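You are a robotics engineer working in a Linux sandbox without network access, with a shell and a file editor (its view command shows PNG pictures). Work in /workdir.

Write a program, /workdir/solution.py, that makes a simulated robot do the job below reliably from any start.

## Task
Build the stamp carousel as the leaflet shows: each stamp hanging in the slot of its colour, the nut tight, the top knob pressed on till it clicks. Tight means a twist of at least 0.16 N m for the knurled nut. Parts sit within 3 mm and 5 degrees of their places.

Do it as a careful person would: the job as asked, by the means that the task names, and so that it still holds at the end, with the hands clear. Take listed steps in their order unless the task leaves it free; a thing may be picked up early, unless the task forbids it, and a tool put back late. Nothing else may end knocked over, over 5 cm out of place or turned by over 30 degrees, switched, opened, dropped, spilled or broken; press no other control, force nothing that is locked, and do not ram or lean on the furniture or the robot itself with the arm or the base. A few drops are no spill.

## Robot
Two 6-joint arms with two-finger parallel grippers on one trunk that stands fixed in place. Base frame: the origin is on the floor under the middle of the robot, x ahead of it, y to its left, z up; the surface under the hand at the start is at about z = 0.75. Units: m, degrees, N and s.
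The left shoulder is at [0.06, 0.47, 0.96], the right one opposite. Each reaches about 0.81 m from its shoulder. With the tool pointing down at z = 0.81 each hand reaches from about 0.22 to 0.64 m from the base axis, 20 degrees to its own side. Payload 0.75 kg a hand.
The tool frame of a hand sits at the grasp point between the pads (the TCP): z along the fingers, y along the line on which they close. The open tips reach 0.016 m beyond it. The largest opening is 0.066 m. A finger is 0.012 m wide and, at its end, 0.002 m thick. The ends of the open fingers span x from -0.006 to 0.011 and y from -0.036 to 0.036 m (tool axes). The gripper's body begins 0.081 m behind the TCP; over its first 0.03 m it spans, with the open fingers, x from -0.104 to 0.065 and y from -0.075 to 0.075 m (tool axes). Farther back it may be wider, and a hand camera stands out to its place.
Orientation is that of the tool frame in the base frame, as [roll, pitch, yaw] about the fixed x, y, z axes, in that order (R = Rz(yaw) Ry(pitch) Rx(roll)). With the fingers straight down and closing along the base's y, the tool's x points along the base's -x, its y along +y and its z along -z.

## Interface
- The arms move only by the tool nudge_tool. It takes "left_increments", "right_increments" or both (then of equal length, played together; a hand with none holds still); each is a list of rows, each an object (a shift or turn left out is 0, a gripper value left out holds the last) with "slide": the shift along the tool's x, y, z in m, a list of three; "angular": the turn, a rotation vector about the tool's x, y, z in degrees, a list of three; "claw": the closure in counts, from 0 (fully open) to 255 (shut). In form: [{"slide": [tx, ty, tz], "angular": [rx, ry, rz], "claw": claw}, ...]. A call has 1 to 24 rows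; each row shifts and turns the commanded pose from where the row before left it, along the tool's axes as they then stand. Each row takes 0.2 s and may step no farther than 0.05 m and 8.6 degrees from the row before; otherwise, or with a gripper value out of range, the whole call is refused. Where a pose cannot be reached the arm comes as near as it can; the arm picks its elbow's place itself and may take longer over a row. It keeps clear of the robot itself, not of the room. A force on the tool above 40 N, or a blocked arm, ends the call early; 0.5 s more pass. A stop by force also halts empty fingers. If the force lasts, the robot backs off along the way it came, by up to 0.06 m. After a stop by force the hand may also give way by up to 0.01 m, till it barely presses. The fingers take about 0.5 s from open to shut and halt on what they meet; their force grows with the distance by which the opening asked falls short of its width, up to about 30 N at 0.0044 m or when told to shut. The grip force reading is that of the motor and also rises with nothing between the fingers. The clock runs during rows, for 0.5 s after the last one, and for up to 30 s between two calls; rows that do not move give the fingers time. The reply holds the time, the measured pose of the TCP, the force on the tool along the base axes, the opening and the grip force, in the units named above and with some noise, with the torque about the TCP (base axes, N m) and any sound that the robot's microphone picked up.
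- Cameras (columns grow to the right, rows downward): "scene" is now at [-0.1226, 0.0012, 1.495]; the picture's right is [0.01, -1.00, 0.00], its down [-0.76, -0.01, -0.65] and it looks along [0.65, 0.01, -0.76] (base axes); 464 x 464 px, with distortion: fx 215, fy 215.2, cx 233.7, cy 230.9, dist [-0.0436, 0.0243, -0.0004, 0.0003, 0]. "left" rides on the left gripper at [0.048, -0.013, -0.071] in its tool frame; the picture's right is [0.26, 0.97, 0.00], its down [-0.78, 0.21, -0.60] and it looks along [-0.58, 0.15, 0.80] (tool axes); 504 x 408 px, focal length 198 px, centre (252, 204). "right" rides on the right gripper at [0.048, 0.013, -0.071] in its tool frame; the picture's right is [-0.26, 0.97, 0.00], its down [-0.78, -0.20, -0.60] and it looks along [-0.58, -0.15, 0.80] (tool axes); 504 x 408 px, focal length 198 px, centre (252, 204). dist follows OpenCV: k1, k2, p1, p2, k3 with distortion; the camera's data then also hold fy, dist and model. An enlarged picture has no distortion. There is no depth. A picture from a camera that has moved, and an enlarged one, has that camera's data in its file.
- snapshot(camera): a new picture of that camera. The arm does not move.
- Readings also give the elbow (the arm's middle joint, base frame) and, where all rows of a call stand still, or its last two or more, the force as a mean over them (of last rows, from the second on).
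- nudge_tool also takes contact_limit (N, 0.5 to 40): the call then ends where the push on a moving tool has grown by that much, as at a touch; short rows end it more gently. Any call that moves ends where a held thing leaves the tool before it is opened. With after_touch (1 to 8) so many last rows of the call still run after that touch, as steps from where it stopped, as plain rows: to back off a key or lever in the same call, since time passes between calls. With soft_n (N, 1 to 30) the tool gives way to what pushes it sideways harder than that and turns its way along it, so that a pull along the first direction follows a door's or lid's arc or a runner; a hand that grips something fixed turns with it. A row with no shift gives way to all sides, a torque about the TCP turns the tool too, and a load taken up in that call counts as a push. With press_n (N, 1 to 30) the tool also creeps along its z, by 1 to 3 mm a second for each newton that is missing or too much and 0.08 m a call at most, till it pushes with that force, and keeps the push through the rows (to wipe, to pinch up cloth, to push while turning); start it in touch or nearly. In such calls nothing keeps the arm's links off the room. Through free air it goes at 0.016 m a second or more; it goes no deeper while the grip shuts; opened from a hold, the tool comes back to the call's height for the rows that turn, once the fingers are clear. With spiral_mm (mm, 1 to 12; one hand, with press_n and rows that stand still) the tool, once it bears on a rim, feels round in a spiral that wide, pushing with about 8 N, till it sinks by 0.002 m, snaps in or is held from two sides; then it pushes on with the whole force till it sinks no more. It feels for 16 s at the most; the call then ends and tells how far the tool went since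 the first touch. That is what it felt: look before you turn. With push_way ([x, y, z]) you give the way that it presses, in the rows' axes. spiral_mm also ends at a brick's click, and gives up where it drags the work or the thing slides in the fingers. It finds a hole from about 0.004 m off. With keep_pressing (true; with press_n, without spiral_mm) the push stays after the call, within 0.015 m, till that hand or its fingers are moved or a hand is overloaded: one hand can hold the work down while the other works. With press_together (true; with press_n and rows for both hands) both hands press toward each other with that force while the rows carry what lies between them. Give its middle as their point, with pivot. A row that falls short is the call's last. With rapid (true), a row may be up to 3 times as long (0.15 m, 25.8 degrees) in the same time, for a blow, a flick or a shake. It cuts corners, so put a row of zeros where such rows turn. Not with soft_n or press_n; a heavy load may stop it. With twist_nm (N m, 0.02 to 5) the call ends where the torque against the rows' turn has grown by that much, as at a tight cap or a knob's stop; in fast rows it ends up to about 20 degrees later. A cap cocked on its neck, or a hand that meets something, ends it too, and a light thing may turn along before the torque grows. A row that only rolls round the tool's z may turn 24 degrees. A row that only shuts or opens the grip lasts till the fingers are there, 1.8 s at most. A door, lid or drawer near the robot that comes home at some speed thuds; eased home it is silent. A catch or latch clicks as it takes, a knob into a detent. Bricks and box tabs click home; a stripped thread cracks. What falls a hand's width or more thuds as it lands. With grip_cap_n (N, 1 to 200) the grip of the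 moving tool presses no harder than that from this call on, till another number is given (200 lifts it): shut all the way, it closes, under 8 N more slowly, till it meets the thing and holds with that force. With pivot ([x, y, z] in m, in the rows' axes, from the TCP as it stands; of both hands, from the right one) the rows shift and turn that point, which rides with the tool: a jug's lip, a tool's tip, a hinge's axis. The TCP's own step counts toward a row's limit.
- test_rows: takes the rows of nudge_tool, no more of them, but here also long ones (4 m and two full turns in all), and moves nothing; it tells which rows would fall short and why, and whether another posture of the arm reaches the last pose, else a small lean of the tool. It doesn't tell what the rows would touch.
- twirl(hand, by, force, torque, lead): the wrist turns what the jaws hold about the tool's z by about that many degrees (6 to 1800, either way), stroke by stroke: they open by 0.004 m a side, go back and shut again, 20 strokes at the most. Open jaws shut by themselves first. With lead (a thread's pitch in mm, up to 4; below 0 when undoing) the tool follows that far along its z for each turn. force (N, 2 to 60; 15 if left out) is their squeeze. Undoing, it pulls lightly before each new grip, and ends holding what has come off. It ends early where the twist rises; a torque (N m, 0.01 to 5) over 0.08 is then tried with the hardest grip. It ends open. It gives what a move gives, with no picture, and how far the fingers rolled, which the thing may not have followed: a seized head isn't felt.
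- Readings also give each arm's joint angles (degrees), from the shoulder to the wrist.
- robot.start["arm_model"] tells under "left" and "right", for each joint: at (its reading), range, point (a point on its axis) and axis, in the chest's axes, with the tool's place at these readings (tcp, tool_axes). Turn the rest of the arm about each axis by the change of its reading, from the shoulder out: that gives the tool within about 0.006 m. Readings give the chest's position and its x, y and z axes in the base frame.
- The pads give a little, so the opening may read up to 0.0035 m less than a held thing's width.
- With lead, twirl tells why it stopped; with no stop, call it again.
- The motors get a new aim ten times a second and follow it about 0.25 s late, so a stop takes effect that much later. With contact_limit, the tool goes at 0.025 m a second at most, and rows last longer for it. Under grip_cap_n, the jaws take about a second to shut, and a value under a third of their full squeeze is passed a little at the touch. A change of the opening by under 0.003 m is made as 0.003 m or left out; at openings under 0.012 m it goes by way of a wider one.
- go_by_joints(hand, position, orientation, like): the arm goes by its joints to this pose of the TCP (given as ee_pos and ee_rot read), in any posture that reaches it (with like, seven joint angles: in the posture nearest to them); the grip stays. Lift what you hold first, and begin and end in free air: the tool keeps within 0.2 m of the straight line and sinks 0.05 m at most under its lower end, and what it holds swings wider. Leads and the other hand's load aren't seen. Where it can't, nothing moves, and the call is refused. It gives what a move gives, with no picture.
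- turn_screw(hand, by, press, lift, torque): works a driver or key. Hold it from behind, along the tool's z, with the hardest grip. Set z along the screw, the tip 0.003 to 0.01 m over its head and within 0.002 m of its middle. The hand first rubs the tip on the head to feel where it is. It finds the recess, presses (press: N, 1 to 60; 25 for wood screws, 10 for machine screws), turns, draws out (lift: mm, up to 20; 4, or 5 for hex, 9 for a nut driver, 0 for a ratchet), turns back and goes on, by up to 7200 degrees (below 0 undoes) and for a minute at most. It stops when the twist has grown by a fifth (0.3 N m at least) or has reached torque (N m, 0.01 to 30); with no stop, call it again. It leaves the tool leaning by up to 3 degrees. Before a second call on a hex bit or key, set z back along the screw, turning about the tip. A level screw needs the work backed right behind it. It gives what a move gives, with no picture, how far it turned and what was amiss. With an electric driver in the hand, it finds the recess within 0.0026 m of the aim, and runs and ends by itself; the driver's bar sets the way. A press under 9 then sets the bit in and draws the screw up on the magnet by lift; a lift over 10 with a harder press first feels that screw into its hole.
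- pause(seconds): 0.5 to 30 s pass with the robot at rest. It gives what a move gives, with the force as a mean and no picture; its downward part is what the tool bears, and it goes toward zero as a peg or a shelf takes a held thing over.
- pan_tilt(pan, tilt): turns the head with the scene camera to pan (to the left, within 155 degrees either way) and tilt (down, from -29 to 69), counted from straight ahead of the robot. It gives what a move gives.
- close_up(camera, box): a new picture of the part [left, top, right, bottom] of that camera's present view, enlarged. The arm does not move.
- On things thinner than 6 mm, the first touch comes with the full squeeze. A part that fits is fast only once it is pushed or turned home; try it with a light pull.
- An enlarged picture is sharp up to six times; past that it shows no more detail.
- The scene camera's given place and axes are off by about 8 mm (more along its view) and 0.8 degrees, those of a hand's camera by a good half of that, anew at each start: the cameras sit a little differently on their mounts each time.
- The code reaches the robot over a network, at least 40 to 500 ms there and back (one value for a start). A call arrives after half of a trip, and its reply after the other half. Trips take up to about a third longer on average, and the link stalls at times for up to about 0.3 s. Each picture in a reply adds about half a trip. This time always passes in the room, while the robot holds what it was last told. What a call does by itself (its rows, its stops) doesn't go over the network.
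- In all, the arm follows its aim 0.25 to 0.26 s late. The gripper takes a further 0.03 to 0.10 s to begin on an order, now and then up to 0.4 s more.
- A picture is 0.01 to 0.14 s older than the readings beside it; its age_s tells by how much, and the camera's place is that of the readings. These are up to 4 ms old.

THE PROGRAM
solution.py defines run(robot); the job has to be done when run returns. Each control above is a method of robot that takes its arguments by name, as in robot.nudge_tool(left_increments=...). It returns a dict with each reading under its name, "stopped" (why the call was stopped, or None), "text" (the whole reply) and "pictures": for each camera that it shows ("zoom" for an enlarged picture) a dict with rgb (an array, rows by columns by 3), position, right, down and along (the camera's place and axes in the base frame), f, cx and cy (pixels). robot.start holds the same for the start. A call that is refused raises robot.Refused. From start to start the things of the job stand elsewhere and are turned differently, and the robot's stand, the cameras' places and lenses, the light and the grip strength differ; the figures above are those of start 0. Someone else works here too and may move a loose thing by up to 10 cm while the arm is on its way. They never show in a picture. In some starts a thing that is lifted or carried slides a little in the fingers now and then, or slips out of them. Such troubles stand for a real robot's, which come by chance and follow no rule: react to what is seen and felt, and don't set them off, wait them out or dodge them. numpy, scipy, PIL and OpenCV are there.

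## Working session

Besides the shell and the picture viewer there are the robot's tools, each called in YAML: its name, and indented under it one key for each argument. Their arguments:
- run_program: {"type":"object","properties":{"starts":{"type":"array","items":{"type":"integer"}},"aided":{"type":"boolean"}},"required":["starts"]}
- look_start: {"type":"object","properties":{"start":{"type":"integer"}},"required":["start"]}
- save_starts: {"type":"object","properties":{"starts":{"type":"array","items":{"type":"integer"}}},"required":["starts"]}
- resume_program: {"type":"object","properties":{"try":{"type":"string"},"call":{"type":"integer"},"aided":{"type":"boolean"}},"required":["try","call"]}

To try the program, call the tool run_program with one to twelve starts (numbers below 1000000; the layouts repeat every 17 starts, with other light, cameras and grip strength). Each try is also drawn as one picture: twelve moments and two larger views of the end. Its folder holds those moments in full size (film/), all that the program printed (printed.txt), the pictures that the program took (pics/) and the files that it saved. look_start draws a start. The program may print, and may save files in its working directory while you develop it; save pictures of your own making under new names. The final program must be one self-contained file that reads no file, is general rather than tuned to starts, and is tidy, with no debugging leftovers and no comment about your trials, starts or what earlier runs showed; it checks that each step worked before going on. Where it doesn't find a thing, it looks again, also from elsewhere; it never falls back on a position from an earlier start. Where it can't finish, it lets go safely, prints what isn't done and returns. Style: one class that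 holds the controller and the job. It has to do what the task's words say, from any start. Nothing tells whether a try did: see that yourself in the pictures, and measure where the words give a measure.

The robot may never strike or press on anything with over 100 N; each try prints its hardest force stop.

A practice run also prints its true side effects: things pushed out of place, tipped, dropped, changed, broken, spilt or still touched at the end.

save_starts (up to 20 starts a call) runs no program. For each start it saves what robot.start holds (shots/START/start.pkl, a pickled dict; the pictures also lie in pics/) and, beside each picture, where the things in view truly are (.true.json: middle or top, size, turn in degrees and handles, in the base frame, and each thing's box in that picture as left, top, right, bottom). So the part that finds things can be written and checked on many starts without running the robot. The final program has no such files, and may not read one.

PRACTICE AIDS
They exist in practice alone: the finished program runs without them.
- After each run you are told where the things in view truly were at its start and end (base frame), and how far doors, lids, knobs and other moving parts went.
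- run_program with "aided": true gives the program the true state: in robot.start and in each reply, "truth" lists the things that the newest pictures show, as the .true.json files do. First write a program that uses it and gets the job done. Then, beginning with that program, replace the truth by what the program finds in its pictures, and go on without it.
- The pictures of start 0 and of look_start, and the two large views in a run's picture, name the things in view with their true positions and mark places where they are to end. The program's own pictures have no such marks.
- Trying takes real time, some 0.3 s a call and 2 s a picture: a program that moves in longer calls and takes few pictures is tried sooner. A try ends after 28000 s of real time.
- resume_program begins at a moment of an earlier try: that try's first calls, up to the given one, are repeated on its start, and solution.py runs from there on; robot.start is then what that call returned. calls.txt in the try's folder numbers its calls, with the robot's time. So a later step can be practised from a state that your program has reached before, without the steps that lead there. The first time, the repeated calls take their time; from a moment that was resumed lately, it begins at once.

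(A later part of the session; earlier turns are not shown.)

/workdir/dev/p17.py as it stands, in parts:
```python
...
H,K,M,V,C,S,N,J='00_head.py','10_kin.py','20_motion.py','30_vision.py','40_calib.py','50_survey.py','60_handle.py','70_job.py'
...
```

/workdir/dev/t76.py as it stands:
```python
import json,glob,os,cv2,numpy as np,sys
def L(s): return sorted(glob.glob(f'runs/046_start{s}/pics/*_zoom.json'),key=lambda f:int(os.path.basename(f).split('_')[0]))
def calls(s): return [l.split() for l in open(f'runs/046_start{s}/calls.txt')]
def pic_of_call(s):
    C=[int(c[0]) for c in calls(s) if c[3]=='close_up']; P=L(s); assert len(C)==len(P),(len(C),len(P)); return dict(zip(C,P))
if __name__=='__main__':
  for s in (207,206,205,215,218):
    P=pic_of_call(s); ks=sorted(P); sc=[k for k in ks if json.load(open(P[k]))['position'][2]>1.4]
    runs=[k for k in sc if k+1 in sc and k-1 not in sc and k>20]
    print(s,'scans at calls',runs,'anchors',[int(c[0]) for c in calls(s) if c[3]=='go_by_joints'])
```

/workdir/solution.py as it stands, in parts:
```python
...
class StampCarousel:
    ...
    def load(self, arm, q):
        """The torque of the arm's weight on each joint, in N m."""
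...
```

View /workdir/pics/a.png

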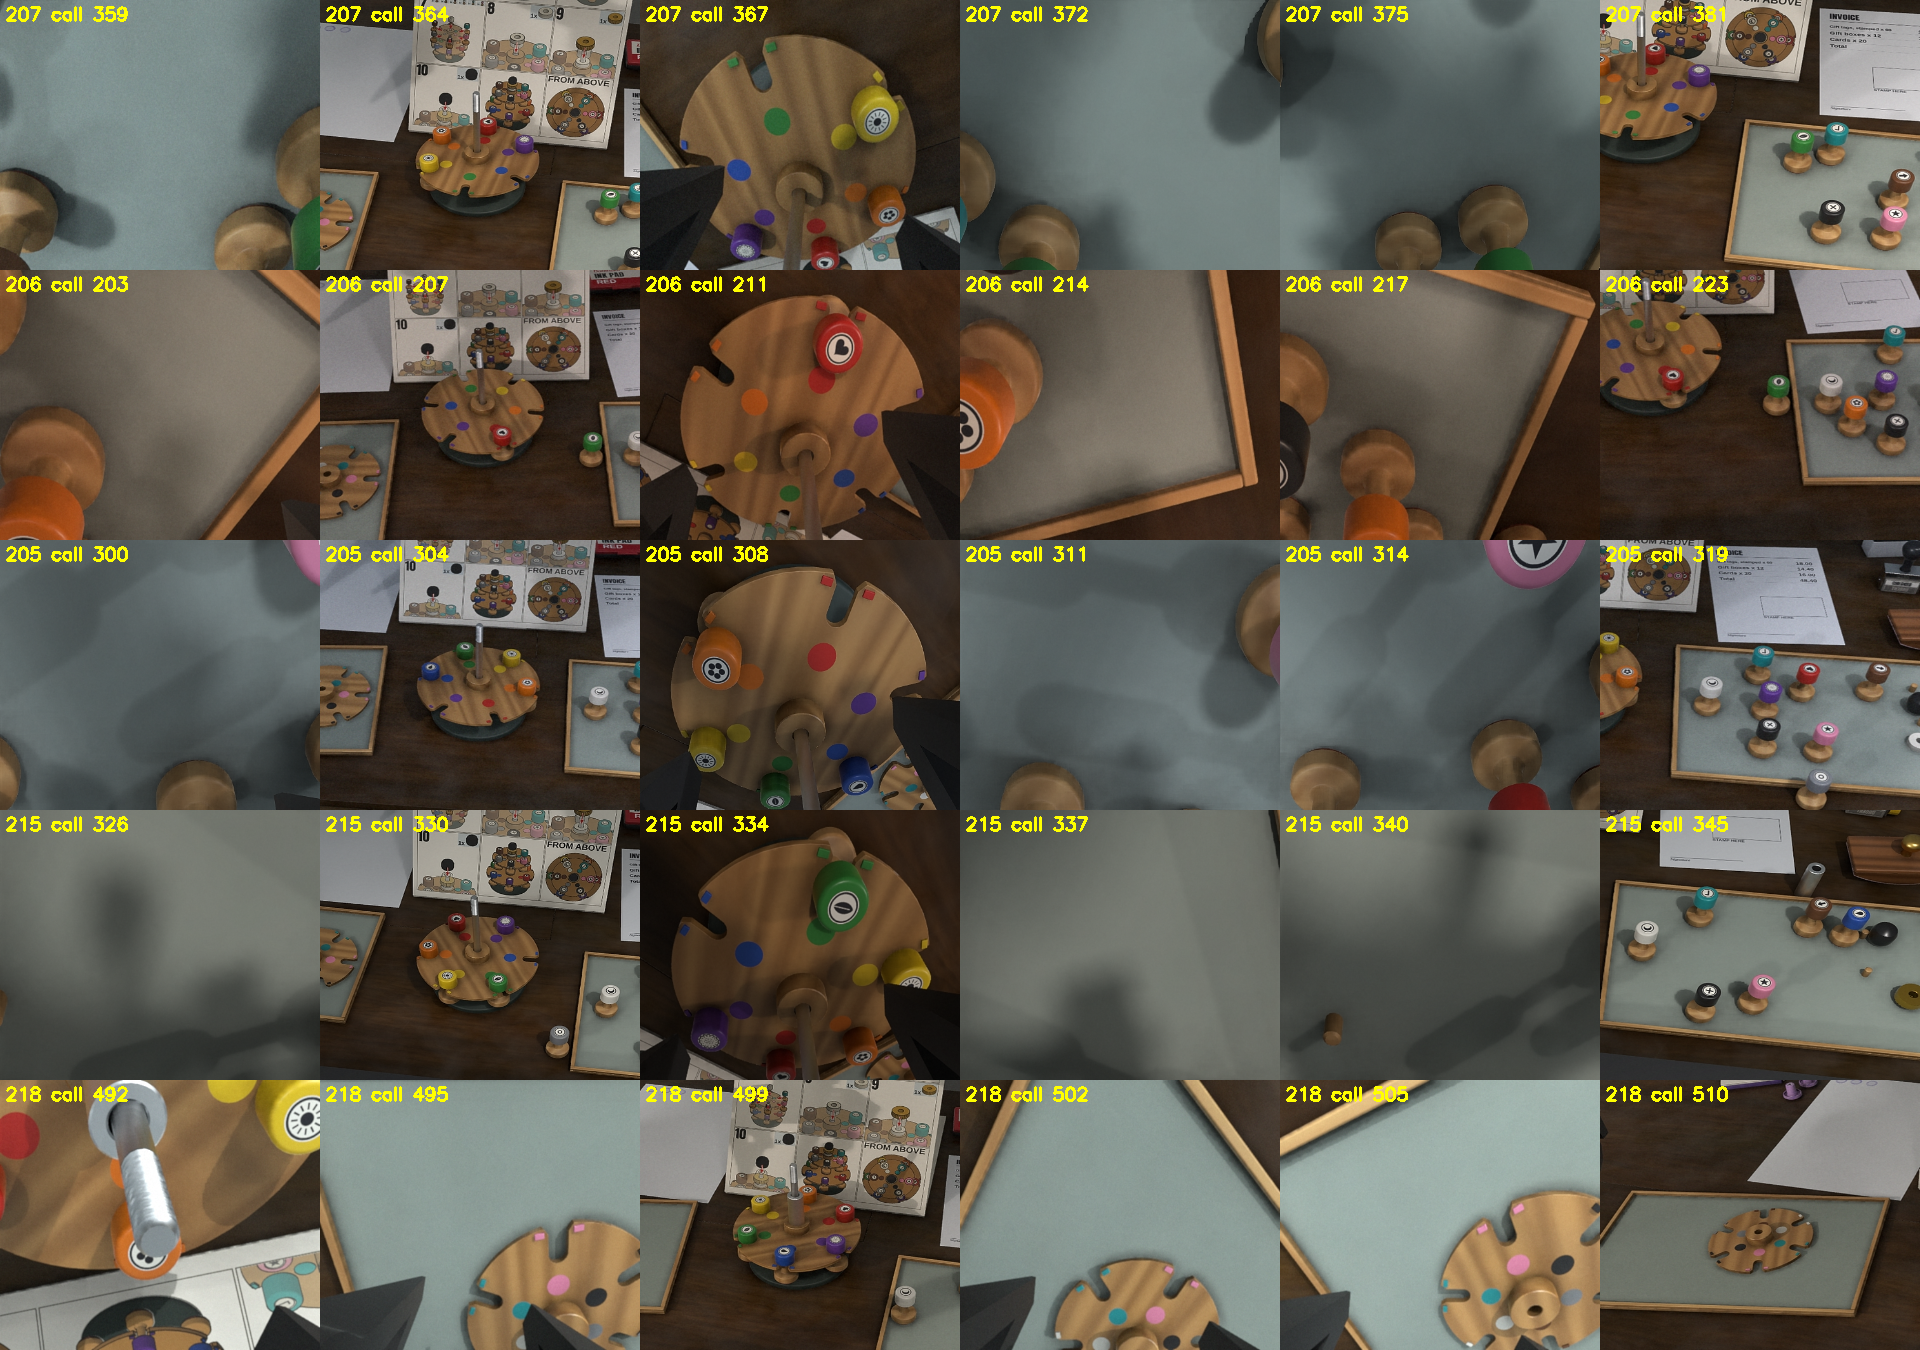

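```bash
cd /workdir; cat > dev/t78.py <<'E'
from t76 import *
ends={219:(.514,.117),207:(.545,.128),205:(.471,.059),206:(.48,.023),210:(.506,.06),212:(.461,.156),213:(.504,.086),215:(.392,.121),218:(.539,.21),208:(.495,.117)}
tiles=[]
for s,(x,y) in ends.items():
    P=pic_of_call(s); H=[]
    for k in sorted(P):
        c=json.load(open(P[k]))
        if c['position'][2]<1.4 and k>120:
            R=np.array([c['right'],c['down'],c['along']]); l=R@(np.array([x,y,.81])-c['position']); u,v=c['cx']+c['f']*l[0]/l[2],c['cy']+c['f']*l[1]/l[2]
            if l[2]>0 and abs(u-252)<110 and abs(v-204)<110 and c['f']*0.075/l[2]<260: H.append(k)
    S=[k for k in sorted(P) if k>300 and json.load(open(P[k]))['position'][2]>1.4]
    cut=next(b for a,b in zip(H,H[1:]+[9999]) if a>330 and b-a>45 and sum(a<k<b for k in S)>=2)
    k=max(h for h in H if h<cut)
    t=cv2.resize(cv2.imread(P[k][:-5]+'.png'),(384,311)); t=(255*(t/255.)**0.7).astype(np.uint8); cv2.putText(t,f'{s} call {k}',(5,20),0,0.6,(0,255,255),2); tiles.append(t)
cv2.imwrite('pics/a.png',np.vstack([np.hstack(tiles[:5]),np.hstack(tiles[5:])]))
T={219:((509,122),[(462,158),(453,99),(500,63),(516,181)],(509,122),[(544,95),(550,139),(514,166),(472,148),(468,104),(503,77)]),
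207:((545,144),[(506,97),(565,87),(525,201),(486,154)],(545,143),[(533,186),(502,154),(513,112),(557,101),(589,132),(577,175)]),
205:((464,61),[(420,21),(476,3),(452,120),(407,79)],(464,61),[(473,17),(507,46),(498,90),(455,105),(422,75),(431,31)]),
206:((464,26),[(449,84),(406,41),(422,-17),(479,-31)],(464,26),[(508,16),(495,58),(452,69),(421,36),(433,-6),(477,-16)]),
210:((494,60),[(525,7),(525,113),(465,112),(434,61),(463,10)],(494,60),[(520,96),(476,100),(449,65),(469,23),(514,20),(539,57)]),
212:((461,156),[(402,165),(423,109),(483,101),(439,212)],(461,156),[(417,163),(433,121),(476,114),(506,147),(491,191),(446,198)]),
213:((495,92),[(493,152),(442,120),(445,59),(500,32)],(495,92),[(457,114),(455,71),(493,47),(533,69),(535,113),(496,136)]),
215:((390,123),[(396,182),(342,157),(336,98),(386,63)],(390,123),[(429,99),(431,145),(392,168),(352,147),(350,102),(388,79)]),
218:((537,213),[(565,160),(511,266),(478,217),(505,163)],(537,213),[(514,175),(558,174),(582,212),(561,251),(517,253),(493,214)]),
208:((491,120),[(505,61),(477,179),(432,138),(447,78)],(490,119),[(448,132),(458,89),(499,76),(533,106),(524,150),(480,163)])}
for s,(a,A,b,B) in T.items(): print(s,'worst radial miss mm: %.1f %.1f'%(abs(np.linalg.norm(np.array(A)-a,axis=1)-60).max(),abs(np.linalg.norm(np.array(B)-b,axis=1)-45).max()))
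E
python3 dev/t78.py; grep -n -E 'open\(|pickle|imwrite|truth|import |print\(|^class |^def ' solution.py; grep -n -i -E '#.*(start [0-9]|trial|run [0-9]|debug|TODO)' solution.py; cmp solution.py runs/046_start208/solution.py && echo unchanged
```

```text
219 worst radial miss mm: 0.8 0.8
207 worst radial miss mm: 1.1 1.3
205 worst radial miss mm: 0.8 0.7
206 worst radial miss mm: 1.1 1.0
210 worst radial miss mm: 1.4 1.1
212 worst radial miss mm: 0.8 1.1
213 worst radial miss mm: 0.2 1.1
215 worst radial miss mm: 1.2 1.5
218 worst radial miss mm: 1.0 1.0
208 worst radial miss mm: 1.7 1.1
7:from itertools import product
8:from types import SimpleNamespace as Record
10:import cv2
11:import numpy as np
12:from scipy.optimize import linear_sum_assignment
13:from scipy.spatial.transform import Rotation
20:class StampCarousel:
2180:        print(f"Trouble: {trouble}.")
2208:            print("The carousel is built.")
2210:            print("Not done:", "; ".join(f"{verb} the {name}" for verb, _, name, _ in steps[self.done:]))
2214:            print("The hands could not be put away.")
2217:def run(robot):
unchanged
```

View /workdir/pics/a.png

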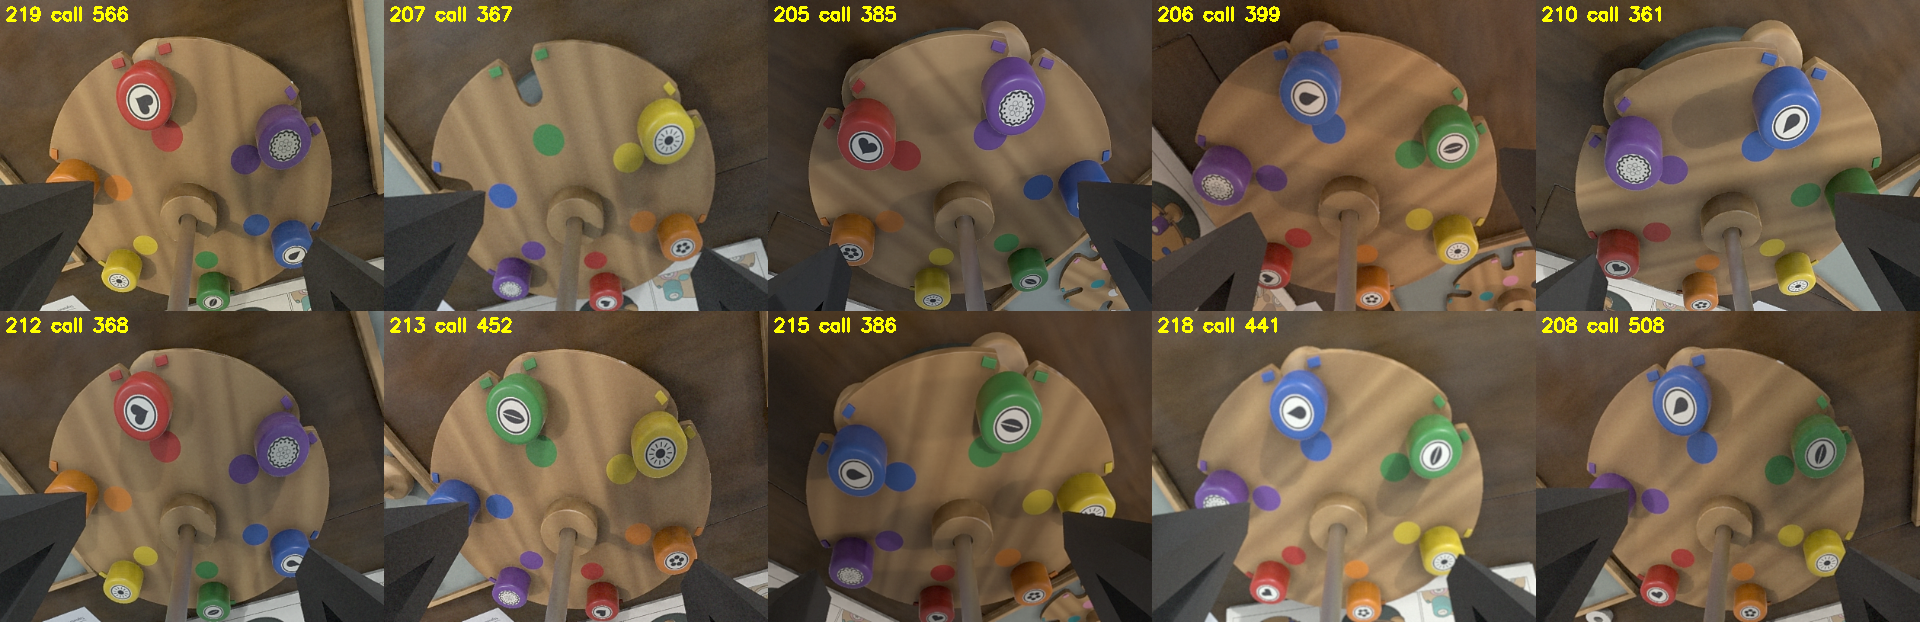

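```bash
cd /workdir; cat > dev/t79.py <<'E'
from t76 import *
P=pic_of_call(207); H=[]
for k in sorted(P):
    c=json.load(open(P[k]))
    if c['position'][2]<1.4 and 440<k<600:
        R=np.array([c['right'],c['down'],c['along']]); l=R@(np.array([.545,.128,.81])-c['position']); u,v=c['cx']+c['f']*l[0]/l[2],c['cy']+c['f']*l[1]/l[2]
        if l[2]>0 and abs(u-252)<110 and abs(v-204)<110 and c['f']*0.075/l[2]<260: H.append(k)
print(H); T=[]
for k in H[-4:]:
    t=cv2.imread(P[k][:-5]+'.png'); cv2.putText(t,f'207 call {k}',(5,20),0,0.6,(0,255,255),2); T.append(t)
cv2.imwrite('pics/a.png',np.hstack(T))
E
python3 dev/t79.py
```

```text
[473, 487, 563, 572, 579, 582]
```

View /workdir/pics/a.png

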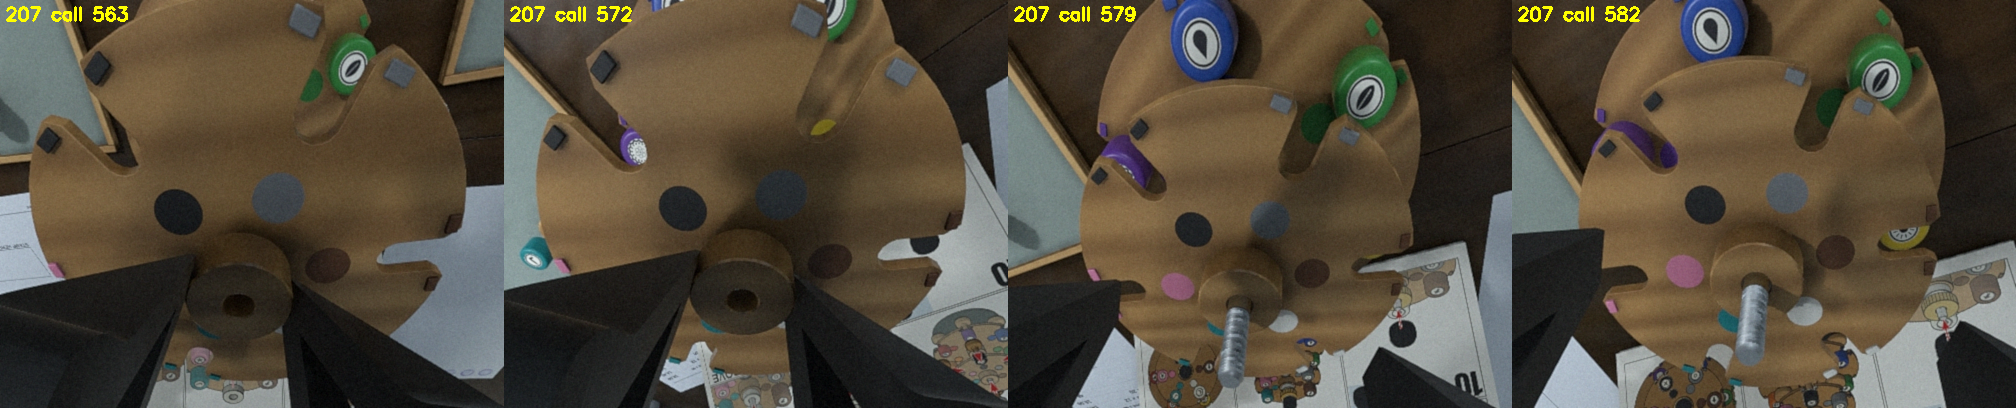

